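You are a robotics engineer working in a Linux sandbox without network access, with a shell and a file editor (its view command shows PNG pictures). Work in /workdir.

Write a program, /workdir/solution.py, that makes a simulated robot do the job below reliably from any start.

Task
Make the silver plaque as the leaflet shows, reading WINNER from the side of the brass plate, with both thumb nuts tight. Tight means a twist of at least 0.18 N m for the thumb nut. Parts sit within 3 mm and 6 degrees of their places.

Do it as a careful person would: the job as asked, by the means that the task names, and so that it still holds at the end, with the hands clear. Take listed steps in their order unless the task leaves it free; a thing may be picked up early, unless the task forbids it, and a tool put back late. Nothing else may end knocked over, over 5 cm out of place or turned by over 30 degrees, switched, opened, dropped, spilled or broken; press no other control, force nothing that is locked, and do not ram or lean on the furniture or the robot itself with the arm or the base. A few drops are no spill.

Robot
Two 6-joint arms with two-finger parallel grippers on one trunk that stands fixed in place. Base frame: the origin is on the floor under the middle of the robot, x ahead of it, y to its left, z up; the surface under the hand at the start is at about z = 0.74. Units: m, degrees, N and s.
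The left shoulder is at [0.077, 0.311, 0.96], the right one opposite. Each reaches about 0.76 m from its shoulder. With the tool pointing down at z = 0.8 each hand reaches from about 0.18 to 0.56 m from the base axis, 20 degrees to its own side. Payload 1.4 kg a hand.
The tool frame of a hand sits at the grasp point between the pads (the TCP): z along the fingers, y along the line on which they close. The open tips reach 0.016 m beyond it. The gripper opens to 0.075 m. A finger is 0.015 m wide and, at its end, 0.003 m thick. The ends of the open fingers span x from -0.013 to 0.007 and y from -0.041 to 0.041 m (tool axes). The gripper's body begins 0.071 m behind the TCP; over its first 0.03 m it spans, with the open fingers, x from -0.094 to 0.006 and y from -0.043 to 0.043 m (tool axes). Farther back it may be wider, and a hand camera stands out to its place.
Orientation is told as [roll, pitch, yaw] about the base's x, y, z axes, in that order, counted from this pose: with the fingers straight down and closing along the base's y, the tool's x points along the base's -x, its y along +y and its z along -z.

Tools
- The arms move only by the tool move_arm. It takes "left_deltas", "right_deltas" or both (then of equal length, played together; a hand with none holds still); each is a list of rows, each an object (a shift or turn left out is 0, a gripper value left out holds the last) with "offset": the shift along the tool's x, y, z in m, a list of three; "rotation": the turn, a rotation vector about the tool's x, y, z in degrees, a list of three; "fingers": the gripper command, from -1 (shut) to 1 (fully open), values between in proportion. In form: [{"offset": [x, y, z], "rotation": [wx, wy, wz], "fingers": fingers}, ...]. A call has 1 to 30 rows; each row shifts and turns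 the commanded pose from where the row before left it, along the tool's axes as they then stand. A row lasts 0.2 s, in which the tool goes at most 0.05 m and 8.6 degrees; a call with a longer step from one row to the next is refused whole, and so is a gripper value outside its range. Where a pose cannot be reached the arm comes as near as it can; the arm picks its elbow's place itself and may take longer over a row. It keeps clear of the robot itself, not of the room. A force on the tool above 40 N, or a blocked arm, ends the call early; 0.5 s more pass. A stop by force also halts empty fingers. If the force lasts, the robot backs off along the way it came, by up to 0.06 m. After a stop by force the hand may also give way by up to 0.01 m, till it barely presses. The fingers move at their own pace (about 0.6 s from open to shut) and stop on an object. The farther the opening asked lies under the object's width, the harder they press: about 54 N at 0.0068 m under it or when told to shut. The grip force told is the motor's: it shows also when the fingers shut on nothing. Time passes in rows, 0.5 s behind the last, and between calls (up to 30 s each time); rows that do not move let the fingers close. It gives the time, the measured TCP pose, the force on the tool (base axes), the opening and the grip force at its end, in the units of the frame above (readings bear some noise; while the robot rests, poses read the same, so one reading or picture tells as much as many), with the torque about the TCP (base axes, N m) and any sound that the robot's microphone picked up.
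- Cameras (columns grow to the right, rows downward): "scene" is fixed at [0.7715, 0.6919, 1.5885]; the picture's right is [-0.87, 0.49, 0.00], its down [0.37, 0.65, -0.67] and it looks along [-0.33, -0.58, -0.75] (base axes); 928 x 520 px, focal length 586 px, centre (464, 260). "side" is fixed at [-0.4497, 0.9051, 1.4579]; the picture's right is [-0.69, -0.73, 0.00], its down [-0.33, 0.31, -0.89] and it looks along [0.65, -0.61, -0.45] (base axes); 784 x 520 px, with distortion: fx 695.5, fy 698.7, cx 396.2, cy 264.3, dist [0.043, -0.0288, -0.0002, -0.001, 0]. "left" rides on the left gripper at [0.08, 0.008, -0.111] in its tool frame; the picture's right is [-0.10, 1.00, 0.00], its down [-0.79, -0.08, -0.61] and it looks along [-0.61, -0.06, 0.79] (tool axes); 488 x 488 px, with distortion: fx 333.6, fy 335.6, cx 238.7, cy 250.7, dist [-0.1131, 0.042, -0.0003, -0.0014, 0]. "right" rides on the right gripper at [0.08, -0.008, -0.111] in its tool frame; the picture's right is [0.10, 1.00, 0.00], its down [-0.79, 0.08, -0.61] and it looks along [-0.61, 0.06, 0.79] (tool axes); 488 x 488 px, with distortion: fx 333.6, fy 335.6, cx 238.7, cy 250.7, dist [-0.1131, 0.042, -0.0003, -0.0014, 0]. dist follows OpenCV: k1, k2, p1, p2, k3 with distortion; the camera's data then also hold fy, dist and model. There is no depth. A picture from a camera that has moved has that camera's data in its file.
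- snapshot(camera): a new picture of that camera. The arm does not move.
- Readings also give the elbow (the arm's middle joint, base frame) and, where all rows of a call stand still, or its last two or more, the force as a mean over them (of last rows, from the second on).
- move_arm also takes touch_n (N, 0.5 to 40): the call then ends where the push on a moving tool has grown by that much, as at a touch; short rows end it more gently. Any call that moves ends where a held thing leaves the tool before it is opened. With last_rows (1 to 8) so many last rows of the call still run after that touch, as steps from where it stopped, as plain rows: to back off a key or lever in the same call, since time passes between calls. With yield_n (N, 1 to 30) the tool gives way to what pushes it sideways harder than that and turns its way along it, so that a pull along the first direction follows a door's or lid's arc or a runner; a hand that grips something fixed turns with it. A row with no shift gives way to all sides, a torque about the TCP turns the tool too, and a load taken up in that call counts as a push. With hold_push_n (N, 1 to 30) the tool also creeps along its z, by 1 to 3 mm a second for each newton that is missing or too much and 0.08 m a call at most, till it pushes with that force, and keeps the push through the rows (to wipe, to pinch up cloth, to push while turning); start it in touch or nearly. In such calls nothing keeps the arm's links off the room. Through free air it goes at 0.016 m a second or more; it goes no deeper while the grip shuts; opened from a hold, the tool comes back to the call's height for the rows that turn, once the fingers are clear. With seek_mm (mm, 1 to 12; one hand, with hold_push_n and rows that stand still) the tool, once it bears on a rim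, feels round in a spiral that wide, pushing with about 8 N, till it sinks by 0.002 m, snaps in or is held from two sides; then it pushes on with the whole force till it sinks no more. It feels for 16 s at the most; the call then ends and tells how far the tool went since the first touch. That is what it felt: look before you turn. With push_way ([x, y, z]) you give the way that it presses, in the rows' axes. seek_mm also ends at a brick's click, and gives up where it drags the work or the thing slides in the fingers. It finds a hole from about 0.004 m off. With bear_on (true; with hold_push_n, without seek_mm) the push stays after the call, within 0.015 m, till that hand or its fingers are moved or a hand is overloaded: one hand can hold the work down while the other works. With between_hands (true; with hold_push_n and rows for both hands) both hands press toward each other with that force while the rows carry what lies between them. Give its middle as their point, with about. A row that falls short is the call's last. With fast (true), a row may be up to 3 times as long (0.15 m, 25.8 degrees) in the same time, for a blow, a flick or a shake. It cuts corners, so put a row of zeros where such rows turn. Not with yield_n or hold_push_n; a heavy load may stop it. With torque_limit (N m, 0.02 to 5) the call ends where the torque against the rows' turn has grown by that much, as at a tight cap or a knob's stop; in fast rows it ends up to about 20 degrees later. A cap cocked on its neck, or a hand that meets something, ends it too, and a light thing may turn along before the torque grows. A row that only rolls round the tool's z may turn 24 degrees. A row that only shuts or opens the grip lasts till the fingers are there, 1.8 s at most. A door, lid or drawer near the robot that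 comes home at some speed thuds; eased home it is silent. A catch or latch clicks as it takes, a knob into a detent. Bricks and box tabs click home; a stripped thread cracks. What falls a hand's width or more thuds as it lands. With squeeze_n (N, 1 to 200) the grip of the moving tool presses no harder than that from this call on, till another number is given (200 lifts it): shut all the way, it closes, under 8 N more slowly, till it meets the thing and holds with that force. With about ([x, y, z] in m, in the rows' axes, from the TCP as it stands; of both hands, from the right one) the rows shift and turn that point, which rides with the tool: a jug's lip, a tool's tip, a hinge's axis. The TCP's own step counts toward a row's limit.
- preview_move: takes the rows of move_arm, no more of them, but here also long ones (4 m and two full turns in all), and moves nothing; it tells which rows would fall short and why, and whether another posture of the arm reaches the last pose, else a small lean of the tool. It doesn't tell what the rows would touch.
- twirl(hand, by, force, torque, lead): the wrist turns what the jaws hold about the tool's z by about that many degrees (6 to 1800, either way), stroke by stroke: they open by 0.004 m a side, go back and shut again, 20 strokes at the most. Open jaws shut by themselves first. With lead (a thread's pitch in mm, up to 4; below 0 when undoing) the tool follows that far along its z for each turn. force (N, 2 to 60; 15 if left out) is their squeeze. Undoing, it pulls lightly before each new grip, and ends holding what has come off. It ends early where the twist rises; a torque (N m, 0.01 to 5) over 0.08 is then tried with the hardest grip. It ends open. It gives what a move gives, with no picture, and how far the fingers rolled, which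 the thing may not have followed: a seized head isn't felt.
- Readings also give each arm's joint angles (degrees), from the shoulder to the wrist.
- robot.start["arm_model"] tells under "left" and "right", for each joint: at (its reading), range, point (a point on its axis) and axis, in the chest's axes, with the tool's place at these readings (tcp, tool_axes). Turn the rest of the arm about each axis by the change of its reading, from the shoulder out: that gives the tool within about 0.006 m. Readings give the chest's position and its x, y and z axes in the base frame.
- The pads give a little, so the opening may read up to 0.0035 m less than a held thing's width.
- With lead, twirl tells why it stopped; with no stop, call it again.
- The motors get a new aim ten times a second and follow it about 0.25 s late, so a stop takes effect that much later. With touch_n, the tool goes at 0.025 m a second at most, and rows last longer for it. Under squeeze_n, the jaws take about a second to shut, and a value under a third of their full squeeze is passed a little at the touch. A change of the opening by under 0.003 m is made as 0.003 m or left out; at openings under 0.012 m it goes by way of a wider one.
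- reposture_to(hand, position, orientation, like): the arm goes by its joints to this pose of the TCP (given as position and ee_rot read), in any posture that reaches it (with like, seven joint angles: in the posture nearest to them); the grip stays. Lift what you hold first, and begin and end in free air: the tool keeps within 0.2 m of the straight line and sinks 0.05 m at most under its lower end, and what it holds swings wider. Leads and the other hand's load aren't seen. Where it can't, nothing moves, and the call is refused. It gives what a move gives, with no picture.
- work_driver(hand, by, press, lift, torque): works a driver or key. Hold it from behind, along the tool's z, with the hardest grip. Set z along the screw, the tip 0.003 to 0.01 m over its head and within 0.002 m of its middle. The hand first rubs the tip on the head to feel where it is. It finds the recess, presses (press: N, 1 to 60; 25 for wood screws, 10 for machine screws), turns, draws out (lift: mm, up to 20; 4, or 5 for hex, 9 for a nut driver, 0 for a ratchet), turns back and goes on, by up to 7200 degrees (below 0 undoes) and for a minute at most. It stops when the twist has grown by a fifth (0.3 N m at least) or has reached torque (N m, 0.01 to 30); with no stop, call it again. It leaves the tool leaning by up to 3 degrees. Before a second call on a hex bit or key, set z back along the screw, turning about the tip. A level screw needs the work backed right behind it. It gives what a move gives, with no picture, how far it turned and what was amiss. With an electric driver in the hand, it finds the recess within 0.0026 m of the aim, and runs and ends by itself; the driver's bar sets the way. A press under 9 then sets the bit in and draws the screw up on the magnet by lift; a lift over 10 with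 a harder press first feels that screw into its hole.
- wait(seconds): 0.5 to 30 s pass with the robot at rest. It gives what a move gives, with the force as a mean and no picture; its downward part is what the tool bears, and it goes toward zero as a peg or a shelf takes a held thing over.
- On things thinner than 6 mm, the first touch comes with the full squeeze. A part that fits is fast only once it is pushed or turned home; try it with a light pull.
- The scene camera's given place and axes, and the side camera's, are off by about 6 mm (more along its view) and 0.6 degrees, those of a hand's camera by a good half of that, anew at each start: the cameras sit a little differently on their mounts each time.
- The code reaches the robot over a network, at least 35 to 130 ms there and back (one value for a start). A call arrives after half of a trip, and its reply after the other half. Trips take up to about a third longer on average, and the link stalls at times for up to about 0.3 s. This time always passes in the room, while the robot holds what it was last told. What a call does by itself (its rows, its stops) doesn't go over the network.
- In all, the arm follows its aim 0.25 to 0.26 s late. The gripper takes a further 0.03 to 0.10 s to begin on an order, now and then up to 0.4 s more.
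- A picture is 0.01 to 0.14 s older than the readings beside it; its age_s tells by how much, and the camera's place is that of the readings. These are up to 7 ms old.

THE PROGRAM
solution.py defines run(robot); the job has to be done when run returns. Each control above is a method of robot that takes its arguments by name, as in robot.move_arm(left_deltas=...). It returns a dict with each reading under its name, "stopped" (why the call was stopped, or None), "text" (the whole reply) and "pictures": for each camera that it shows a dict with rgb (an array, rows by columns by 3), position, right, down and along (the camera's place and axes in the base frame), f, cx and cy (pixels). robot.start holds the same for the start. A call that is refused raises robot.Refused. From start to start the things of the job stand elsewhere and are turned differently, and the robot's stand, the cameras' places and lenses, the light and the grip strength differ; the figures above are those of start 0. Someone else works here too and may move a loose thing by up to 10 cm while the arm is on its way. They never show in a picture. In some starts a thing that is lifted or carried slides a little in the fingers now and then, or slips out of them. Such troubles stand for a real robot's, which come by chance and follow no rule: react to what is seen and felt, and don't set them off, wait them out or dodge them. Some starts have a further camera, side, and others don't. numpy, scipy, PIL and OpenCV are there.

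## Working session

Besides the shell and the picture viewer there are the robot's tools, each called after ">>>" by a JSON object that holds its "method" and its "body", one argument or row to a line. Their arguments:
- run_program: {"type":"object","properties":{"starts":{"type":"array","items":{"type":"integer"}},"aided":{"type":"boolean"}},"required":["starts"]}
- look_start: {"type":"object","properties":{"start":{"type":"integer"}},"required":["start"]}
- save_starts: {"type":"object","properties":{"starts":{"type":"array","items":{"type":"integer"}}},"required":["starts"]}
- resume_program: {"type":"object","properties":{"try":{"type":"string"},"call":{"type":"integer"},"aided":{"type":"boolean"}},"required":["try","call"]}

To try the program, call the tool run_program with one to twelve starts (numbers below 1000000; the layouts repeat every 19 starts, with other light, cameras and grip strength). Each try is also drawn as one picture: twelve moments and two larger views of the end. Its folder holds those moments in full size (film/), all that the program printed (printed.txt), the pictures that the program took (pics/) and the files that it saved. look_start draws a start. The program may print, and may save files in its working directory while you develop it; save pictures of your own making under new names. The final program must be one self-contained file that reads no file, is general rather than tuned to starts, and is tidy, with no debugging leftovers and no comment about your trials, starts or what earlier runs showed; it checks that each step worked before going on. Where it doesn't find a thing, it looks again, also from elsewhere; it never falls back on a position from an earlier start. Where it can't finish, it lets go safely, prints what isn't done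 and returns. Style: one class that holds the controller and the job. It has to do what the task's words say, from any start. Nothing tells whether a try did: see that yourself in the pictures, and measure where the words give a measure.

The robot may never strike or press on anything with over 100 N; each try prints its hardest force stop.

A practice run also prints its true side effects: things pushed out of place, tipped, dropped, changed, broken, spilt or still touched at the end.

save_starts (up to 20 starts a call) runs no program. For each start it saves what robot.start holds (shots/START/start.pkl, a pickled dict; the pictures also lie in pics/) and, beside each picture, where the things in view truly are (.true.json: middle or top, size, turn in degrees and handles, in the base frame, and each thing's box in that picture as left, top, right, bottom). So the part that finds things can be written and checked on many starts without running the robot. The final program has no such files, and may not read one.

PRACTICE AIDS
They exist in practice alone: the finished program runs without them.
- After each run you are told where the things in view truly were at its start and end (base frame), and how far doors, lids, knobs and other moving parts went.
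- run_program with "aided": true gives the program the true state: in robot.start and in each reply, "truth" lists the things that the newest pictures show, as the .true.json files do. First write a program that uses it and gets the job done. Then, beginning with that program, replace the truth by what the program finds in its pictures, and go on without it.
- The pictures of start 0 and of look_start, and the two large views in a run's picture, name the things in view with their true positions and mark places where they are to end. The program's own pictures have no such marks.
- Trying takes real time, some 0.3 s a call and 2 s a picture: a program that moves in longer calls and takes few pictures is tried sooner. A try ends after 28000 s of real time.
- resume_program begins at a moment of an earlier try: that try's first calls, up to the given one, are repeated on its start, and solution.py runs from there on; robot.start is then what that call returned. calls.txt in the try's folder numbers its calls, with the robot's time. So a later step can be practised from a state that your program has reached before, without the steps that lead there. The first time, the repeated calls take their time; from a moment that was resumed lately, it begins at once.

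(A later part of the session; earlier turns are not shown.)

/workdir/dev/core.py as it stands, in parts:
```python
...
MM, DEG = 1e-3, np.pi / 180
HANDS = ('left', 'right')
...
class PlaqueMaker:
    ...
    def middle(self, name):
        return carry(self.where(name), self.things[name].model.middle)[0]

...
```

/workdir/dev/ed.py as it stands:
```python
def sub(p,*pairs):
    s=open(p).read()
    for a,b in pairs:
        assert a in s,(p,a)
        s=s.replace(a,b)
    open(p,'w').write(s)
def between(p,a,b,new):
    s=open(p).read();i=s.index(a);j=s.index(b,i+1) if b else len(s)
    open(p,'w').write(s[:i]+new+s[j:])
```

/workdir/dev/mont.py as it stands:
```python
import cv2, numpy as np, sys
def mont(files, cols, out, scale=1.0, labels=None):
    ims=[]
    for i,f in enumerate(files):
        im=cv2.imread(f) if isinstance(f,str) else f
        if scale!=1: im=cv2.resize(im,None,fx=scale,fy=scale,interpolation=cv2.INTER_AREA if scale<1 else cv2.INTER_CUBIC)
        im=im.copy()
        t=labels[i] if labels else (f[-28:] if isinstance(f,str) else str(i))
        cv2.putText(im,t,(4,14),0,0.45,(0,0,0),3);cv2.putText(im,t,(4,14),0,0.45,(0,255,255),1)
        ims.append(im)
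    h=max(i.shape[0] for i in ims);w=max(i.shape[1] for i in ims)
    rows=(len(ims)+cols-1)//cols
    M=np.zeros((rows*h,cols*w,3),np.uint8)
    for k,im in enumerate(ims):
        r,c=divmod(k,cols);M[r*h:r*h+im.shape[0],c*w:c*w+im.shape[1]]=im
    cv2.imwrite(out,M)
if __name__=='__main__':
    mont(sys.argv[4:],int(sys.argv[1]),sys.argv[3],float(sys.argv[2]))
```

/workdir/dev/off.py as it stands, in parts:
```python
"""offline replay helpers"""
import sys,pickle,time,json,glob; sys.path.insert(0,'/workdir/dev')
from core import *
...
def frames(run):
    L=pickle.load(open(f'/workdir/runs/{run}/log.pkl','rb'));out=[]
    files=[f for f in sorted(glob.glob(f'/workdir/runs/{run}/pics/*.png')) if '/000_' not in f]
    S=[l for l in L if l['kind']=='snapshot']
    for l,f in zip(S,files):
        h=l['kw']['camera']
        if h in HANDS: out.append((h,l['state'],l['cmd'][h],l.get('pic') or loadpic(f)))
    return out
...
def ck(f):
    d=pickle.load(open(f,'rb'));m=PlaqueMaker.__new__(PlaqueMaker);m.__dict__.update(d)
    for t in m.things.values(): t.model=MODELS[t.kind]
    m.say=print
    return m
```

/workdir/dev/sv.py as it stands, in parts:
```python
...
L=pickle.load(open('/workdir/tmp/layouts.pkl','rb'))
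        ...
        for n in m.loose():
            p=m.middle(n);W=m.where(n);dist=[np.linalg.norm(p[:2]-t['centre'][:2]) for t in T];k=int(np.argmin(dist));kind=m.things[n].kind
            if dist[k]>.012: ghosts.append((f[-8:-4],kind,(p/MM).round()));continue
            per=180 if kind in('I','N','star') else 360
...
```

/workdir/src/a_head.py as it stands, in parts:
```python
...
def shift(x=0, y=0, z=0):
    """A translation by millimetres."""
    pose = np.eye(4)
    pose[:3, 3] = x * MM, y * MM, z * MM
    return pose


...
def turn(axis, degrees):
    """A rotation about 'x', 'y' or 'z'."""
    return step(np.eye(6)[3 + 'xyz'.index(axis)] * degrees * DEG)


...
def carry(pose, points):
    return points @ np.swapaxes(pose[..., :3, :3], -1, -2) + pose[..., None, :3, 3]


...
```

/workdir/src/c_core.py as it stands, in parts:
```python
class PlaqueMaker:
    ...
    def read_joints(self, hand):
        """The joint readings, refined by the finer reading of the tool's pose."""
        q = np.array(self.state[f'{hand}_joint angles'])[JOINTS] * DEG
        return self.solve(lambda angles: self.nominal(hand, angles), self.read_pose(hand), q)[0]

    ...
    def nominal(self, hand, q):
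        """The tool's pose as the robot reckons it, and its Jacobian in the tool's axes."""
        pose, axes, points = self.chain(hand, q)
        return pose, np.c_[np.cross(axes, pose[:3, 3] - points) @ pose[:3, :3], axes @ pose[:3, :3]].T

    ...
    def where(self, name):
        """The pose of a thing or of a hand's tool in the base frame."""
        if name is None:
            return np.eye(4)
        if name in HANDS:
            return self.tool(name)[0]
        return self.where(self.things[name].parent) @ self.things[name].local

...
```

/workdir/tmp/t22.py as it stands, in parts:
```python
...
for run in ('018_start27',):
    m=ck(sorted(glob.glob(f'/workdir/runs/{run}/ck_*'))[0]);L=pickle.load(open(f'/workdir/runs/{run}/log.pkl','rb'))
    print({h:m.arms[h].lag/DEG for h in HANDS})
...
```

```bash
cd /workdir; python - <<'E'
import sys;sys.path.insert(0,'/workdir/dev')
from ed import *
sub('/workdir/dev/sv.py',("p=m.middle(n);W=m.where(n);dist","G=shift(L[lay][0][0]*1e3+14,L[lay][0][1]*1e3,773)@turn('z',-90)@inv(m.where('base'));p=carry(G,m.middle(n))[0];W=G@m.where(n);dist"),("dist[k]>.012","dist[k]>.02"),("ghosts.append((f[-8:-4],kind,(p/MM).round()))","ghosts.append(f'{f[-8:-4]} {kind} {(p/MM).round()}')"))
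E
timeout 500 python dev/sv.py 018_start5 018_start27 008_start17 008_start10 008_start8 008_start23 017_start2 | cut -c1-330
```

```text
018_start5 layout 5 2s ghosts []
    star: star | w: W | i: I I I | n: N | n: N N | e: E E | r: R R | star: star | nut: nut nut nut | nut: nut nut | t: T | l: L L
018_start27 layout 8 3s ghosts []
    star: star star | w: W W | i: I | n: N N | n: N N/t19 | e: E E | r: R R | star: star star | nut/t65: nut/t62 | nut: nut | t: T | l: L
008_start17 layout 17 4s ghosts ['0027 T [ 366. -137.  761.]']
    star: star | w: W | i: I | n/t90: MISSED | n: N N | e/t28: E/t28 E/t28 | r: R | star: star star star | nut/t65: nut/t65 nut/t65 | nut: nut nut | l: L
008_start10 layout 10 2s ghosts []
    star: star star | w: W | i: I I I | n: N | n: N | e: E E | r: R R | star: star star star | nut: nut nut nut | nut/t180: nut/t180 | t: T | l: L L
008_start8 layout 8 4s ghosts []
    star: star star | w: W | i: I I | n: N N | n: MISSED | e: L E E | r: R R R | star: star star | nut/t65: nut/t67 nut/t63 | nut: nut nut | t: T | l: L L
008_start23 layout 4 2s ghosts ['0027 T [368. -87. 759.]']
    star: star star | w: W | i: I | n: N | n: N N N | e: E E | r: R R R | star: star star | nut/t65: MISSED | nut: nut nut nut | l: L L
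017_start2 layout 2 2s ghosts []
    star: star | w: W | i: I I | n: N N N | n: N N | e: E E | r: R | star: star star star | nut: nut nut | nut: nut nut | t: T | l: L L
```

>>> {"method": "run_program", "body": {
  "starts": [5,17]
}}

```text
start 5: the program ran to its end; ended at 932 s after 663 calls; force stops 0; side effects: none; picture: runs/020_start5/film.png
truly, at the start (base frame, m): backing strip middle [0.508, 0.015, 0.765], turned -90.0 degrees; window strip middle [0.42, 0.015, 0.765], turned -90.0 degrees; star tile middle [0.595, -0.233, 0.759], turned -7.0 degrees; letter w tile middle [0.42, 0.265, 0.759], turned 0.0 degrees; letter i tile middle [0.636, -0.286, 0.759], turned -14.0 degrees; letter n tile middle [0.396, 0.362, 0.759], turned -160.0 degrees; letter n tile middle [0.475, -0.233, 0.759], turned -171.0 degrees; letter e tile middle [0.698, 0.353, 0.759], turned -154.0 degrees; letter r tile middle [0.6, 0.257, 0.759], turned 11.0 degrees; star tile middle [0.373, -0.28, 0.759], turned -145.0 degrees; thumb nut middle [0.701, 0.29, 0.76], turned 114.0 degrees; thumb nut middle [0.514, -0.339, 0.76], turned 42.0 degrees; letter t tile middle [0.42, -0.235, 0.759], turned 180.0 degrees; strip rest middle [0.465, 0.015, 0.755], turned -90.0 degrees; letter l tile middle [0.49, 0.265, 0.759], turned -90.0 degrees; plaque base middle [0.622, 0.015, 0.775], turned -90.0 degrees
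truly, at the end (base frame, m): backing strip middle [0.448, -0.02, 0.787], turned -110.0 degrees; window strip middle [0.448, -0.02, 0.795], turned -110.0 degrees; star tile middle [0.595, -0.233, 0.759], turned -7.0 degrees; letter w tile middle [0.42, 0.265, 0.759], turned 0.0 degrees; letter i tile middle [0.636, -0.286, 0.759], turned -14.0 degrees; letter n tile middle [0.396, 0.362, 0.759], turned -160.0 degrees; letter n tile middle [0.475, -0.233, 0.759], turned -171.0 degrees; letter e tile middle [0.698, 0.353, 0.759], turned -154.0 degrees; letter r tile middle [0.6, 0.257, 0.759], turned 11.0 degrees; star tile middle [0.373, -0.28, 0.759], turned -145.0 degrees; thumb nut middle [0.506, 0.138, 0.81], turned -166.0 degrees; thumb nut middle [0.391, -0.178, 0.81], turned 42.0 degrees; letter t tile middle [0.42, -0.235, 0.759], turned 180.0 degrees; plaque base middle [0.435, -0.016, 0.785], turned -110.0 degrees; strip rest middle [0.455, -0.016, 0.755], turned -101.0 degrees; plaque project board middle [0.64, 0.015, 0.744], turned -90.0 degrees
[196 t=244 r=379] TURN BACK window []
367 move_arm STOPPED stopped in row 7 (left hand): the held thing left the tool; the commanded pose is now the 
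392 move_arm STOPPED stopped in row 9 (left hand): the held thing left the tool; the commanded pose is now the 
[623 t=869 r=1262] RECOVER nut 11 None None
636 move_arm STOPPED stopped in row 10 (right hand): the held thing left the tool; the commanded pose is now th
[637 t=890 r=1287] RECOVER nut 13 right 0.0
[644 t=901 r=1297] RECOVER nut 14 None None
655 move_arm STOPPED stopped in row 15 (right hand): the held thing left the tool; the commanded pose is now th
[656 t=922 r=1320] RECOVER nut 15 right 0.0
[663 t=931 r=1328] RECOVER nut 17 None None
[663 t=931 r=1328] LEFT ['tightening the right nut', 'fitting W in window 2', 'fitting I in window 3', 'fitting N in window 4', 'fitting N in window 5', 'fitting E in window 6', 'fitting R in window 7', 'fitting star in window 1', 'fitting star in window 8', 'putting the plaque back in its place']
[663 t=931 r=1328] END

start 17: the program ran to its end; ended at 577 s after 559 calls; force stops 0; side effects: none; picture: runs/020_start17/film.png
truly, at the start (base frame, m): backing strip middle [0.458, 0.115, 0.765], turned -90.0 degrees; window strip middle [0.37, 0.115, 0.765], turned -90.0 degrees; star tile middle [0.51, -0.135, 0.759], turned -90.0 degrees; letter w tile middle [0.37, 0.365, 0.759], turned 0.0 degrees; letter i tile middle [0.362, -0.186, 0.759], turned 120.0 degrees; letter n tile middle [0.428, 0.498, 0.753], turned -107.0 degrees; letter n tile middle [0.625, -0.123, 0.759], turned 12.0 degrees; letter e tile middle [0.482, 0.482, 0.757], turned 123.0 degrees; letter r tile middle [0.621, 0.356, 0.759], turned -102.0 degrees; star tile middle [0.54, -0.229, 0.759], turned 124.0 degrees; thumb nut middle [0.662, 0.487, 0.752], turned 51.0 degrees; thumb nut middle [0.413, -0.21, 0.76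], turned -55.0 degrees; strip rest middle [0.415, 0.115, 0.755], turned -90.0 degrees; letter l tile middle [0.44, 0.365, 0.759], turned -90.0 degrees; plaque base middle [0.572, 0.115, 0.775], turned -90.0 degrees; plaque project board middle [0.59, 0.115, 0.744], turned -90.0 degrees
truly, at the end (base frame, m): backing strip middle [0.359, 0.111, 0.773], turned -86.0 degrees; window strip middle [0.37, 0.118, 0.765], turned -89.0 degrees; star tile middle [0.51, -0.135, 0.759], turned -90.0 degrees; letter w tile middle [0.37, 0.365, 0.759], turned 0.0 degrees; letter i tile middle [0.362, -0.186, 0.759], turned 120.0 degrees; letter n tile middle [0.428, 0.498, 0.753], turned -107.0 degrees; letter n tile middle [0.625, -0.123, 0.759], turned 12.0 degrees; letter e tile middle [0.482, 0.482, 0.757], turned 122.0 degrees; letter r tile middle [0.621, 0.356, 0.759], turned -102.0 degrees; star tile middle [0.54, -0.229, 0.759], turned 124.0 degrees; thumb nut middle [0.662, 0.487, 0.752], turned 51.0 degrees; thumb nut middle [0.413, -0.21, 0.76], turned -55.0 degrees; letter t tile middle [0.37, -0.135, 0.759], turned 180.0 degrees; strip rest middle [0.419, 0.115, 0.755], turned -92.0 degrees; plaque base middle [0.467, 0.108, 0.785], turned -91.0 degrees; letter l tile middle [0.44, 0.365, 0.759], turned -90.0 degrees
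[176 t=208 r=297] TURN BACK backing []
[296 t=315 r=492] TURN BACK backing []
[414 t=424 r=665] TURN BACK backing []
[532 t=534 r=854] TURN BACK backing []
[559 t=577 r=904] relocate backing 8 2
[559 t=577 r=904] LEFT ['fitting the backing strip', 'fitting the window strip', 'bringing the base forward', 'tightening the left nut', 'tightening the right nut', 'fitting W in window 2', 'fitting I in window 3', 'fitting N in window 4', 'fitting N in window 5', 'fitting E in window 6', 'fitting R in window 7', 'fitting star in window 1', 'fitting star in window 8', 'putting the plaque back in its place']
[559 t=577 r=904] END
```

```bash
cd /workdir; sed -n 1,50p runs/020_start17/say.txt | cut -c1-130; grep -c edge runs/020_start17/say.txt; grep holes runs/020_start17/say.txt | cut -c1-90 | sed -n 3,16p
```

```text
[31 t=62 r=60] ['W 1', 'L 2', 'R 3', 'E 4', 'nut 5', 'I 6', 'T 7', 'star 8', 'star 9', 'nut 10', 'N 11']
[31 t=62 r=60] STEP moving the backing aside
[50 t=88 r=93] moved backing [-0.6 -0.8 -0.1  0.2 -0.2  0.5]
[50 t=88 r=93] CHECKPOINT moving the backing aside
[50 t=88 r=93] STEP lifting the base onto the rest
[67 t=113 r=123] moved base [ 1.2 -5.7  0.   0.   0.1  0.8]
[67 t=113 r=123] CHECKPOINT lifting the base onto the rest
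[67 t=113 r=123] STEP fitting the backing strip
[78 t=130 r=145] holes [ 1.1 -1.2 38.3  1.1  1.4 40.1]
[80 t=133 r=150]    edge l [ 2.4 -1.1 -4.7]
[80 t=133 r=150]    edge r [-1.1 -1.1 -2.8]
[81 t=134 r=151]    edge l [ 2.2 -1.  -4.9]
[81 t=134 r=151]    edge r [-1.1 -1.2 -2.6]
[82 t=134 r=153]    edge l [ 2.1 -1.2 -4.6]
[82 t=134 r=153]    edge r [-1.3 -1.1 -2.4]
[83 t=135 r=154]    edge l [ 1.8 -0.2 -4.7]
[83 t=135 r=154]    edge r [-1.5 -1.3 -2.1]
[84 t=136 r=155]    edge l [ 1.6 -0.3 -4.7]
[84 t=136 r=155]    edge r [-1.7 -1.5 -1.9]
[85 t=137 r=156]    edge l [ 1.2 -1.8 -4.6]
[85 t=137 r=156]    edge r [-1.9 -1.5 -1.7]
[88 t=138 r=160] holes [-1.  -2.3 27.4 -1.   1.8 22.3]
[90 t=141 r=165]    edge l [ 2.5 -0.  -6.1]
[90 t=141 r=165]    edge r [-1.5  0.6 -3.1]
[91 t=141 r=166]    edge l [ 2.4 -0.6 -6.5]
[91 t=141 r=166]    edge r [-1.5  0.5 -3.1]
[92 t=142 r=167]    edge l [ 2.2 -0.7 -6.4]
[92 t=142 r=167]    edge r [-1.7  0.3 -3.1]
[93 t=143 r=168]    edge l [ 2.1 -0.6 -6.3]
[93 t=143 r=168]    edge r [-1.8  0.2 -3. ]
[94 t=144 r=170]    edge l [ 1.8 -0.7 -6.4]
[94 t=144 r=170]    edge r [-1.9  0.1 -3. ]
[95 t=144 r=171]    edge l [ 1.6 -0.8 -6.2]
[95 t=144 r=171]    edge r [-2.   0.1 -3. ]
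[98 t=145 r=174] holes [ 0.3 -2.9 27.5  0.2  1.9 23.8]
[100 t=148 r=179]    edge l [ 3.4  0.3 -6.2]
[100 t=148 r=179]    edge r [-2.2  0.2 -2.8]
[101 t=149 r=181]    edge l [ 3.1 -0.4 -6.5]
[101 t=149 r=181]    edge r [-2.2  0.  -2.9]
[102 t=150 r=182]    edge l [ 2.8 -0.6 -6.5]
[102 t=150 r=182]    edge r [-2.3 -0.  -2.8]
[103 t=150 r=184]    edge l [ 2.6 -0.7 -6.3]
[103 t=150 r=184]    edge r [-2.4 -0.2 -2.8]
[104 t=151 r=185]    edge l [ 2.2 -0.4 -6.3]
[104 t=151 r=185]    edge r [-2.2 -0.3 -2.9]
[105 t=152 r=186]    edge l [ 1.8 -0.6 -6.3]
[105 t=152 r=186]    edge r [-2.5 -0.5 -3. ]
[108 t=153 r=190] holes [ 0.4 -3.3 27.6  0.3  1.9 23.8]
[110 t=156 r=195]    edge l [ 3.2 -0.1 -6.3]
[110 t=156 r=195]    edge r [-2.5  0.2 -3.5]
480
[98 t=145 r=174] holes [ 0.3 -2.9 27.5  0.2  1.9 23.8]
[108 t=153 r=190] holes [ 0.4 -3.3 27.6  0.3  1.9 23.8]
[118 t=160 r=205] holes [ 0.  -2.9 27.5 -0.   1.7 23.8]
[128 t=168 r=221] holes [ 0.3 -4.1 27.2  0.3  1.9 25.3]
[138 t=176 r=236] holes [-1.  -3.5 27.3 -1.   1.3 24.5]
[148 t=184 r=252] holes [ 0.3 -4.7 27.3  0.2  1.6 25. ]
[158 t=192 r=267] holes [ 0.3 -4.9 27.4  0.3  1.8 25. ]
[168 t=200 r=284] holes [ 0.1 -4.4 27.3 -0.   1.8 23.6]
[198 t=237 r=338] holes [-5.2 -1.2 35.4 -5.2  2.1 33.2]
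[208 t=244 r=352] holes [ 0.2  0.1 23.5  0.2  2.  26.6]
[218 t=252 r=368] holes [ 0.4 -0.6 24.   0.4  2.7 26.8]
[228 t=260 r=384] holes [ 0.3 -0.6 24.7  0.3  1.4 26.2]
[238 t=268 r=401] holes [ 0.3 -0.5 23.7  0.3  1.3 26.2]
[248 t=276 r=417] holes [ 0.3 -0.5 23.2  0.3  0.4 25.9]
```

```bash
cd /workdir; grep -v "edge" runs/020_start5/say.txt | cut -c1-190 | sed -n 4,112p
```

```text
[47 t=90 r=98] CHECKPOINT moving the backing aside
[47 t=90 r=98] STEP lifting the base onto the rest
[62 t=112 r=131] moved base [-0.9 -4.6  0.4 -0.5  0.1 -0.3]
[62 t=112 r=131] CHECKPOINT lifting the base onto the rest
[62 t=112 r=131] STEP fitting the backing strip
[72 t=129 r=154] holes [-2.2 -0.4 36.5 -2.2  0.1 37.3]
[77 t=134 r=164] holes [ 0.8 -0.4 20.   0.8 -0.2 20.6]
[84 t=141 r=177] seated [-0.3  0.7 -1.1 -0.3 -0.1 -0.3]
[84 t=141 r=177] CHECKPOINT fitting the backing strip
[84 t=141 r=177] STEP fitting the window strip
[98 t=161 r=206] holes [-0.9 -2.2 37.2 -0.9  1.4 38.4]
[108 t=169 r=224] holes [-0.3  1.5 27.4 -0.4 -0.2 22.2]
[118 t=177 r=241] holes [-0.4  1.4 27.7 -0.5  0.3 22.3]
[128 t=185 r=258] holes [-0.2  0.3 26.  -0.3 -1.2 22.7]
[138 t=194 r=275] holes [ 0.4 -0.7 25.   0.3 -1.3 21.3]
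[148 t=202 r=295] holes [-0.4  2.2 27.7 -0.5  0.2 22.1]
[158 t=210 r=313] holes [-0.5  1.2 27.9 -0.5 -1.2 23.3]
[168 t=218 r=329] holes [ 0.5 -0.5 25.2  0.5 -1.3 21. ]
[178 t=227 r=347] holes [-0.5  2.  28.4 -0.6 -0.1 22.1]
[188 t=235 r=363] holes [-0.2  0.8 27.9 -0.2 -1.4 22.2]
[196 t=244 r=379] TURN BACK window []
[205 t=258 r=402] seated [   6.1 -103.1  -21.5    6.1 -106.8  -22.5]
[217 t=279 r=430] holes [ 0.6  0.2 38.5  0.6 -1.6 36.1]
[221 t=282 r=436] holes [ 0.9 -0.4 18.6  0.9 -0.9 17.3]
[228 t=289 r=446] seated [-0.4  1.1  8.6 -0.4 -0.   7.9]
[228 t=289 r=446] CHECKPOINT fitting the window strip
[228 t=289 r=446] STEP bringing the base forward
[246 t=316 r=492] moved base [ 0.7  2.3  0.4 -0.4 -0.1 -0.9]
[246 t=316 r=493] CHECKPOINT bringing the base forward
[246 t=316 r=493] STEP tightening the left nut
[246 t=316 r=493] fetch nut 6 [708.9 219.7 763. ] tilt 0 ('left', False, 5.3, np.float64(44.0))
[261 t=347 r=524] fetch nut 6 [488.8 264.3 763.8] tilt 0 ('left', True, -0.0, np.float64(44.0))
[280 t=374 r=558] nut [-0.6  0.8 13.1]
[292 t=384 r=574] nut [-1.2 -1.2 13.1]
[297 t=388 r=580] nut [1.  0.  8.3]
[301 t=395 r=589] stroke 15 [-0.3  0.1  0.4  2.1  1.3] seen True nut [-167.2    0.3   23.4   -0.4    0.2] base [  1.5 -10.   -1.1]
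[306 t=406 r=603] stroke 15 [-0.4  0.1 -0.8  0.7  1.1] seen True nut [-167.     0.4   22.8   -0.4    0.1] base [  1.4 -10.1  -1.1]
[311 t=418 r=621] stroke 15 [-0.6  0.1  0.6  0.7  1.1] seen True nut [-166.9    0.4   22.3   -0.4    0. ] base [  1.2 -10.   -1.1]
[316 t=428 r=636] stroke 15 [-1.   0.  -0.9  0.4  0.9] seen True nut [-166.9    0.4   21.6   -0.4    0. ] base [  1.2 -10.5  -1. ]
[321 t=440 r=650] stroke 15 [-0.6  0.   0.7 -0.1  1. ] seen True nut [-166.9    0.4   20.8   -0.4   -0. ] base [  1.2 -10.7  -0.8]
[326 t=451 r=664] stroke 15 [-0.3  0.1  2.3  0.7 -0.2] seen True nut [-166.9    0.4   20.3   -0.4   -0.1] base [  1.2 -10.3  -0.7]
[331 t=462 r=679] stroke 15 [-0.7  0.1  2.   0.4  1. ] seen True nut [-166.8    0.4   19.4   -0.4   -0.1] base [  3.5 -13.1  -1.2]
[336 t=473 r=694] stroke 15 [-0.6  0.1  2.7  0.6 -0.3] seen True nut [-166.9    0.4   18.7   -0.3   -0.1] base [  3.5 -12.4  -1. ]
[342 t=484 r=712] stroke 15 [-0.8  0.   2.1  0.3  0.6] seen True nut [-166.9    0.4   17.8   -0.3   -0.1] base [  3.5 -12.7  -0.8]
[347 t=495 r=730] stroke 15 [-0.6  0.1  3.7  0.8  0.1] seen True nut [-166.9    0.4   17.2   -0.4   -0.2] base [  3.6 -12.9  -0.9]
[349 t=498 r=734]    twist 0.15 turned 0.9 [-0.04, -0.25, 0.02] [-3.8, 0.8, 0.6] 26.6
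[350 t=498 r=736]    twist 0.18 turned 2.0 [-0.07, 0.04, 0.03] [2.0, 0.7, 0.3] 26.6
[351 t=499 r=739]    twist 0.15 turned 3.3 [0.09, -0.22, 0.06] [-5.2, -0.1, -0.8] 26.6
[352 t=500 r=741]    twist 0.16 turned 4.5 [-0.13, 0.04, 0.08] [0.0, -0.5, -3.3] 26.6
[357 t=510 r=758] stroke 15 [-1.6  0.2  0.3  0.8  1.1] seen True nut [-166.9    0.4   17.    -0.5   -0.2] base [  3.1 -12.2  -1. ]
[359 t=512 r=761]    twist 0.27 turned 0.3 [-0.05, -0.35, 0.05] [-4.0, 1.4, -0.6] 26.6
[360 t=513 r=763]    twist 0.36 turned 1.3 [-0.02, 0.06, 0.11] [1.8, 1.1, 0.0] 26.6
[361 t=514 r=765]    twist 0.27 turned 2.6 [0.14, -0.34, 0.14] [-6.9, 0.6, 1.3] 26.5
[362 t=515 r=767]    twist 0.35 turned 3.7 [-0.04, 0.07, 0.17] [4.9, -0.1, 0.2] 26.5
[363 t=515 r=768]    twist 0.32 turned 4.8 [-0.03, 0.05, 0.18] [1.9, -0.4, -0.2] 26.4
[364 t=516 r=770]    twist 0.29 turned 6.3 [-0.08, 0.13, 0.09] [0.0, 0.6, -0.4] 26.2
[365 t=517 r=772]    twist 0.22 turned 7.7 [0.01, -0.06, 0.05] [-2.3, 0.8, 0.2] 26.0
[367 t=518 r=780] STOPPED stopped in row 7 (left hand): the held thing left the tool; the commanded pose is now the measured one
[371 t=526 r=784] stroke 15 [ 0.   0.   3.7  9.6 -0.2] seen True nut [-167.     0.4   16.8   -0.5   -0.3] base [  4.  -17.    0.6]
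[374 t=529 r=788]    twist 0.31 turned 0.1 [-0.06, -0.17, 0.15] [-3.6, 0.6, 0.5] 26.9
[375 t=530 r=790]    twist 0.38 turned 1.2 [-0.08, 0.01, 0.17] [-2.5, 1.4, 0.3] 26.9
[376 t=530 r=791]    twist 0.38 turned 2.2 [-0.02, -0.18, 0.26] [-4.3, -0.8, -0.7] 26.9
[377 t=532 r=793]    twist 0.38 turned 3.5 [-0.01, -0.33, 0.32] [-5.2, 1.2, 0.2] 26.9
[378 t=532 r=795]    twist 0.46 turned 4.3 [0.0, 0.2, 0.2] [0.1, -0.8, -1.3] 26.9
[379 t=533 r=796]    twist 0.50 turned 5.5 [0.02, 0.14, 0.25] [-2.8, 2.4, 1.0] 26.9
[380 t=534 r=798]    twist 0.54 turned 6.4 [-0.01, -0.26, 0.34] [-5.6, 0.7, 0.2] 26.9
[381 t=535 r=800]    twist 0.53 turned 7.6 [0.07, -0.1, 0.29] [-4.4, 0.8, 1.1] 26.9
[382 t=536 r=801]    twist 0.54 turned 8.9 [0.08, 0.0, 0.29] [0.6, -0.5, 1.6] 26.9
[383 t=536 r=803]    twist 0.50 turned 10.0 [0.03, 0.08, 0.27] [-2.0, -0.8, 0.2] 26.8
[384 t=537 r=805]    twist 0.47 turned 11.5 [0.0, 0.13, 0.27] [-2.8, 1.3, 1.0] 26.8
[385 t=538 r=806]    twist 0.52 turned 12.4 [0.06, 0.06, 0.23] [-3.4, -0.4, -0.6] 26.8
[386 t=539 r=808]    twist 0.44 turned 14.1 [0.01, 0.12, 0.2] [-1.9, 1.5, 1.0] 26.6
[387 t=540 r=810]    twist 0.41 turned 15.2 [0.02, -0.09, 0.17] [-1.2, -0.3, 0.2] 26.6
[388 t=541 r=811]    twist 0.38 turned 16.7 [0.0, 0.11, 0.16] [-1.6, 0.8, 1.2] 26.5
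[389 t=542 r=813]    twist 0.25 turned 18.4 [-0.04, -0.06, 0.08] [-1.8, 1.1, 0.0] 26.3
[390 t=542 r=815]    twist 0.18 turned 19.9 [-0.04, 0.17, 0.08] [4.9, 0.1, -0.9] 26.2
[392 t=544 r=823] STOPPED stopped in row 9 (left hand): the held thing left the tool; the commanded pose is now the measured one
[396 t=551 r=827] stroke 15 [ 0.   0.  -6.3 12.1  3.1] seen True nut [-167.     0.5   16.6   -0.4   -0.3] base [  1.3 -21.4   1.6]
[401 t=557 r=833]    twist 0.34 turned 0.2 [-0.12, -0.12, 0.18] [-2.6, 0.6, -0.3] 26.4
[402 t=558 r=835]    twist 0.50 turned 0.6 [-0.05, -0.11, 0.31] [-3.6, -0.4, 0.3] 26.4
[403 t=558 r=836]    twist 0.69 turned 1.0 [-0.05, 0.18, 0.34] [-1.9, -0.6, 0.3] 26.4
[406 t=562 r=841] CHECKPOINT tightening the left nut
[406 t=562 r=841] STEP tightening the right nut
[406 t=562 r=841] fetch nut 11 [ 467.8 -389.1  763.5] tilt 0 ('right', True, 0.1, np.float64(44.0))
[426 t=592 r=875] nut [ 1.8 -1.9 12.8]
[438 t=602 r=892] nut [-2.   0.4 12.8]
[450 t=612 r=910] nut [-3.8  0.5 13. ]
[457 t=618 r=920] nut [ 0.8 -0.4  8.2]
[461 t=624 r=927] stroke 15 [ 0.9  0.1 -1.3  1.2  0.4] seen True nut [168.1   0.6  22.9  -0.8  -0.3] base [ -2.8 -16.7   1.9]
[471 t=640 r=945] stroke 15 [ 1.2  0.1 -1.3 -0.7  3.2] seen True nut [168.2   0.7  22.3  -0.7  -0.1] base [ -2.5 -17.8   1.8]
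[480 t=656 r=960] stroke 15 [ 1.2  0.1 -1.8  0.7  2.4] seen True nut [168.1   0.7  21.6  -0.7  -0.1] base [ -2.4 -17.4   1.7]
[487 t=669 r=975] stroke 15 [ 1.1  0.1 -0.3 -0.   1.6] seen True nut [168.1   0.7  20.9  -0.7  -0.1] base [ -2.4 -18.1   1.7]
[496 t=684 r=992] stroke 15 [ 0.9  0.1 -2.   0.2  2.6] seen True nut [168.2   0.7  20.2  -0.6   0. ] base [ -2.2 -18.1   1.6]
[503 t=698 r=1007] stroke 15 [ 1.3  0.1 -1.3  0.8  0.7] seen True nut [168.2   0.7  19.5  -0.6   0. ] base [ -2.1 -18.6   1.5]
[510 t=711 r=1019] stroke 15 [ 1.2  0.1 -0.8  0.8  2.4] seen True nut [168.2   0.7  18.7  -0.4   0. ] base [ -1.8 -18.7   1.3]
[520 t=728 r=1036] stroke 15 [ 1.1  0.1 -0.1  0.2  2.1] seen True nut [168.2   0.8  18.1  -0.5   0.1] base [ -1.9 -19.    1.3]
[528 t=742 r=1054] stroke 15 [ 1.1  0.  -0.1  1.2  3. ] seen True nut [168.2   0.7  17.2  -0.3   0.1] base [ -1.7 -19.    1.2]
[531 t=745 r=1059]    twist -0.33 turned 0.2 [0.05, 0.09, 0.07] [-1.8, -0.5, 1.4] 26.6
[532 t=746 r=1061]    twist -0.32 turned 1.6 [-0.13, 0.02, 0.08] [-1.5, -1.1, 1.4] 26.6
[533 t=747 r=1064]    twist -0.30 turned 2.7 [0.01, 0.13, 0.1] [-2.9, -1.7, 0.3] 26.6
[534 t=748 r=1065]    twist -0.31 turned 4.0 [-0.16, 0.09, 0.11] [-0.1, 0.1, 1.2] 26.6
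[539 t=756 r=1079] stroke 15 [ 1.1  0.1 -1.4  0.7  2.6] seen True nut [168.2   0.6  16.2  -0.2   0. ] base [ -1.6 -19.2   1.1]
[544 t=762 r=1085]    twist -0.31 turned 0.4 [0.02, 0.02, 0.07] [-4.3, -1.9, 1.4] 25.3
[545 t=763 r=1087]    twist -0.34 turned 1.5 [-0.12, 0.2, 0.05] [-1.2, -0.1, 1.6] 25.3
[546 t=764 r=1089]    twist -0.38 turned 2.5 [0.07, 0.06, 0.03] [-2.2, -2.3, 0.3] 25.3
[547 t=765 r=1091]    twist -0.39 turned 3.8 [-0.12, 0.14, 0.06] [-2.1, -0.2, 1.2] 25.3
[552 t=773 r=1109] stroke 15 [ 1.2  0.1 -1.2  2.5  1.5] seen True nut [168.2   0.6  15.4  -0.2  -0.1] base [ -1.2 -19.3   1.2]
[559 t=781 r=1117]    twist -0.28 turned 0.5 [0.07, -0.17, 0.09] [-2.6, -0.5, 1.7] 26.6
[560 t=782 r=1120]    twist -0.29 turned 1.7 [-0.08, -0.04, 0.11] [-3.7, -2.3, 1.4] 26.6
```

```bash
cd /workdir; awk -F'[[ ]' '{n=$2} (n>=268&&n<=297)||(n>=412&&n<=457)' runs/020_start5/say.txt | sed 's/ t=[0-9]* r=[0-9]*//; s/   edge //' | paste -sd' ' | fold -w 240; cat > tmp/t23.py <<'E'
import sys;sys.path.insert(0,'/workdir/dev')
from off import *
import re,collections
run=sys.argv[1]
m=ck(sorted(glob.glob(f'/workdir/runs/{run}/ck_*'))[0]);L=pickle.load(open(f'/workdir/runs/{run}/log.pkl','rb'))
c=collections.defaultdict(list)
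for l in L:
    for line in l['r']['text'].split('\n'):
        if not re.match(r'(left|right)_|chest|time|taken',line): c[re.sub(r'[-\d.]+','#',line)[:150]].append(l['n'])
for k,v in c.items(): print(len(v),v[:8],k)
for h in HANDS:
    rows=[]
    for l in L:
        if h+'_deltas' in l['kw']:
            m.state=l['r'];rows.append((l['n'],*((l['aim'][h]-m.read_joints(h))/DEG)))
    rows=np.array(rows)
    for part in np.array_split(rows,12): print(h,int(part[0,0]),np.median(part[:,1:],0))
E
timeout 200 python tmp/t23.py 020_start5
```

```text
[272] l [-1.   0.4 -6.3] [273] l [ 0.   0.2 -6.7] [274] l [ 0.7  0.8 -6.2] [275] l [-0.8 -0.4 -6.4] [276] l [-0.3  0.5 -6.3] [277] l [ 0.2 -0.  -6.3] [278] l [-0.2  0.4 -6.3] [280] nut [-0.6  0.8 13.1] [284] l [ 0.9 -1.5 -6.5] [285] l [ 0.9
 -1.2 -6.6] [286] l [ 0.9 -0.9 -6.6] [287] l [ 0.7 -0.7 -6.7] [288] l [ 0.8 -0.4 -6.4] [289] l [ 0.7 -0.3 -6.4] [290] l [ 0.7 -0.2 -6.2] [292] nut [-1.2 -1.2 13.1] [296] l [-0.9  0.4 -1.9] [297] nut [1.  0.  8.3] [418] r [-2.5  1.1 -6.6] [4
19] r [-1.8  0.9 -6.4] [420] r [-1.6  0.5 -6.5] [421] r [-1.3  0.4 -6.5] [422] r [-1.1  0.6 -6.5] [423] r [-0.6  0.5 -6.6] [424] r [-0.7  0.3 -6.7] [426] nut [ 1.8 -1.9 12.8] [430] r [ 0.7  1.2 -6.7] [431] r [ 0.8  0.2 -6.8] [432] r [ 0.8  
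0.1 -6.7] [433] r [ 0.6 -0.1 -6.8] [434] r [ 0.5 -0.2 -6.7] [435] r [ 0.3 -0.4 -6.5] [436] r [ 0.2 -0.4 -6.5] [438] nut [-2.   0.4 12.8] [442] r [ 3.8  1.5 -7.1] [443] r [ 3.5  1.3 -7. ] [444] r [ 3.3  1.1 -7.1] [445] r [ 2.9  0.6 -6.7] [44
6] r [ 2.4  0.4 -6.7] [447] r [ 2.3  0.6 -6.7] [448] r [ 1.9  0.1 -6.7] [450] nut [-3.8  0.5 13. ] [454] r [ 4.3  1.1 -6.6] [455] r [ 3.9  0.9 -6.6] [456] r [-2.5 -1.3 -1.9] [457] nut [ 0.8 -0.4  8.2]
295 [1, 5, 7, 9, 11, 19, 21, 23] left joints allow a turn about the tool's z of: [#, #]
331 [1, 4, 12, 14, 16, 18, 26, 28] right joints allow a turn about the tool's z of: [#, #]
2 [367, 392] stopped in row # (left hand): the held thing left the tool; the commanded pose is now the measured one
2 [636, 655] stopped in row # (right hand): the held thing left the tool; the commanded pose is now the measured one
left 1 [-0.03  0.08 -0.15 -0.14 -0.14  0.02]
left 55 [ 0.04  0.29  0.06 -0.27  0.16  0.05]
left 100 [-0.21 -0.37  1.53  0.35 -0.98 -0.09]
left 131 [-0.28 -0.4   1.17  0.89 -0.88 -0.36]
left 162 [-0.25 -0.36  1.33  0.94 -0.99 -0.19]
left 193 [-0.04  0.07  0.7  -0.43  0.14 -0.02]
left 233 [ 0.14  0.12  0.37 -0.33  0.1  -0.16]
left 266 [ 0.25  0.88  1.35 -0.65 -0.07  0.17]
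left 296 [ 0.02 -0.96  0.94 -0.74 -0.02 -0.21]
left 327 [ 0.06 -0.95  0.92 -0.71  0.03 -0.59]
left 355 [ 0.07 -0.04  0.21 -0.35 -0.44 -1.34]
left 382 [ 0.03  0.06 -0.04 -0.15 -0.3  -0.96]
right 1 [ 0.09 -0.02 -0.13 -0.18 -0.09  0.1 ]
right 57 [ 0.07  0.69 -0.13 -0.05 -0.19  0.04]
right 99 [-0.    0.37 -0.66  0.8   0.01 -0.17]
right 209 [ 0.18  0.04 -0.63  0.38  0.23  0.25]
right 247 [ 0.31  1.84  0.11  0.48 -0.11  0.9 ]
right 442 [ 0.1   0.75 -0.81  0.86 -0.02  0.95]
right 475 [-0.15 -0.43 -1.37  1.05  0.3   0.78]
right 507 [-0.2  -0.24 -1.59  1.11  0.06  1.06]
right 537 [-0.03 -0.22 -1.56  1.1  -0.11  1.16]
right 566 [ 0.24  0.66 -1.58  1.11  0.04  1.39]
right 596 [ 0.1   0.07 -1.75  1.14  0.07  1.63]
right 626 [-0.03 -0.01 -0.77  0.31  0.    0.15]
```

```bash
cd /workdir; awk -F'[[ ]' '{n=$2} (n>=560&&n<=623)' runs/020_start5/say.txt | grep -v edge | sed 's/ t=[0-9]* r=[0-9]*//' | cut -c1-150 | awk 'NR%2==0 || /stroke/' | head -36; cat > tmp/t24.py <<'E'
import sys;sys.path.insert(0,'/workdir/dev')
from off import *
m=ck(sorted(glob.glob(f'/workdir/runs/018_start27/ck_*'))[0]);L=pickle.load(open(f'/workdir/runs/019_start27/log.pkl','rb'))
X=[];Y=[]
for l in L[3:]:
    m.state=l['r'];h='left';q=m.read_joints(h);T,J=m.nominal(h,q)
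    w=np.r_[T[:3,:3].T@l['r'][h+'_contact_force'],T[:3,:3].T@l['r'][h+'_torque']]
    X.append(l['aim'][h]-q);Y.append(J.T@w)
X=np.array(X);Y=np.array(Y)
for j in range(6):
    p=np.polyfit(X[:,j],Y[:,j],1);print(j,p,np.corrcoef(X[:,j],Y[:,j])[0,1].round(2))
# drift: commanded pose rebuilt from the rows under several assumptions
m=ck(sorted(glob.glob(f'/workdir/runs/020_start5/ck_*'))[0]);L=pickle.load(open(f'/workdir/runs/020_start5/log.pkl','rb'))
h='right'
for l in L:
    if h+'_deltas' in l['kw'] and 196<l['n']<250:
        m.state=l['r'];q=m.read_joints(h);T,J=m.nominal(h,q)
        w=np.r_[T[:3,:3].T@l['r'][h+'_contact_force'],T[:3,:3].T@l['r'][h+'_torque']]
        print(l['n'],len(l['kw'][h+'_deltas']),((l['aim'][h]-q)/DEG)[5].round(2),(J.T@w)[5].round(2),end=' | ')
E
timeout 100 python tmp/t24.py
```

```text
[561]    twist -0.32 turned 2.9 [-0.05, 0.02, 0.05] [-1.7, -0.3, 1.7] 26.6
[567] stroke 15 [ 1.4  0.   7.2 -1.1  9.1] seen True nut [168.2   0.5  15.1  -0.1  -0.1] base [  0.4 -19.    1. ]
[575]    twist -0.64 turned 0.2 [-0.06, -0.01, 0.29] [-2.7, -1.5, 0.8] 26.2
[577]    twist -0.81 turned 1.9 [0.03, -0.09, 0.36] [-2.7, -1.6, 1.9] 26.2
[582] stroke 15 [ 1.4  0.1  5.7 -1.   7.8] seen True nut [168.1   0.4  14.9   0.   -0.1] base [  2.9 -17.4   0.4]
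[587]    twist -0.37 turned 0.3 [0.08, -0.14, 0.18] [1.8, 0.3, 2.0] 25.8
[589]    twist -0.75 turned 0.9 [-0.01, -0.08, 0.37] [-2.0, -1.8, 0.3] 25.8
[595] stroke 15 [ 1.5  0.1 -0.8 -0.7  8.6] seen True nut [168.1   0.4  15.   -0.   -0.1] base [  2.8 -17.4   0.1]
[600]    twist -0.64 turned 0.2 [0.07, -0.01, 0.22] [-1.3, -1.5, 2.9] 25.4
[602]    twist -0.90 turned 1.5 [0.07, -0.3, 0.58] [-4.1, -2.8, 0.6] 25.4
[607] stroke 15 [ 1.8  0.1  5.1 -1.8  6.7] seen True nut [168.1   0.4  14.8  -0.1  -0. ] base [  4.7 -17.2  -0.5]
[612]    twist -0.40 turned 0.2 [-0.12, 0.06, 0.08] [-2.6, -1.3, 1.0] 25.3
[614]    twist -0.85 turned 0.5 [-0.01, -0.15, 0.41] [-3.4, -2.0, 0.9] 25.3
[620] stroke 15 [ 1.8  0.1  5.7 -2.4  5.6] seen True nut [176.2   0.6  15.2  -0.1   0.5] base [  4.7 -17.1  -0.5]
[623] search nut [ 419.  -210.9  813.7]
0 [-27.97   0.04] -0.49
1 [-17.28   0.03] -0.51
2 [-5.01  0.08] -0.03
3 [2.75 0.04] 0.03
4 [ 6.31 -0.03] 0.35
5 [-8.71 -0.  ] -0.55
197 4 -0.19 -0.19 | 198 19 -0.15 -0.13 | 199 11 -0.88 0.36 | 200 2 0.04 0.12 | 201 1 -0.01 0.16 | 202 1 -0.0 0.06 | 203 6 0.13 0.01 | 206 30 0.61 -0.09 | 209 7 1.04 -0.09 | 210 1 0.94 0.06 | 211 1 0.96 -0.0 | 212 2 0.54 -0.08 | 213 1 0.46 0.0 | 214 11 0.1 -0.1 | 215 19 -0.74 0.0 | 218 3 -0.59 -0.08 | 219 5 -0.48 0.38 | 222 4 0.28 0.05 | 223 2 -0.09 0.01 | 224 1 0.01 -0.08 | 225 1 0.06 -0.16 | 226 6 -0.13 -0.15 | 229 30 -0.19 0.19 | 230 7 0.02 0.02 | 233 7 0.1 0.1 | 234 1 0.12 0.01 | 235 1 0.11 0.12 | 236 4 0.34 0.01 | 237 3 0.32 0.03 | 238 8 0.8 -0.32 | 239 8 0.92 -0.27 | 240 6 0.82 0.04 | 241 2 0.48 -0.18 | 242 1 0.29 0.0 | 243 1 0.22 0.05 | 244 6 0.28 0.01 | 247 17 0.91 -0.07 | 
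```

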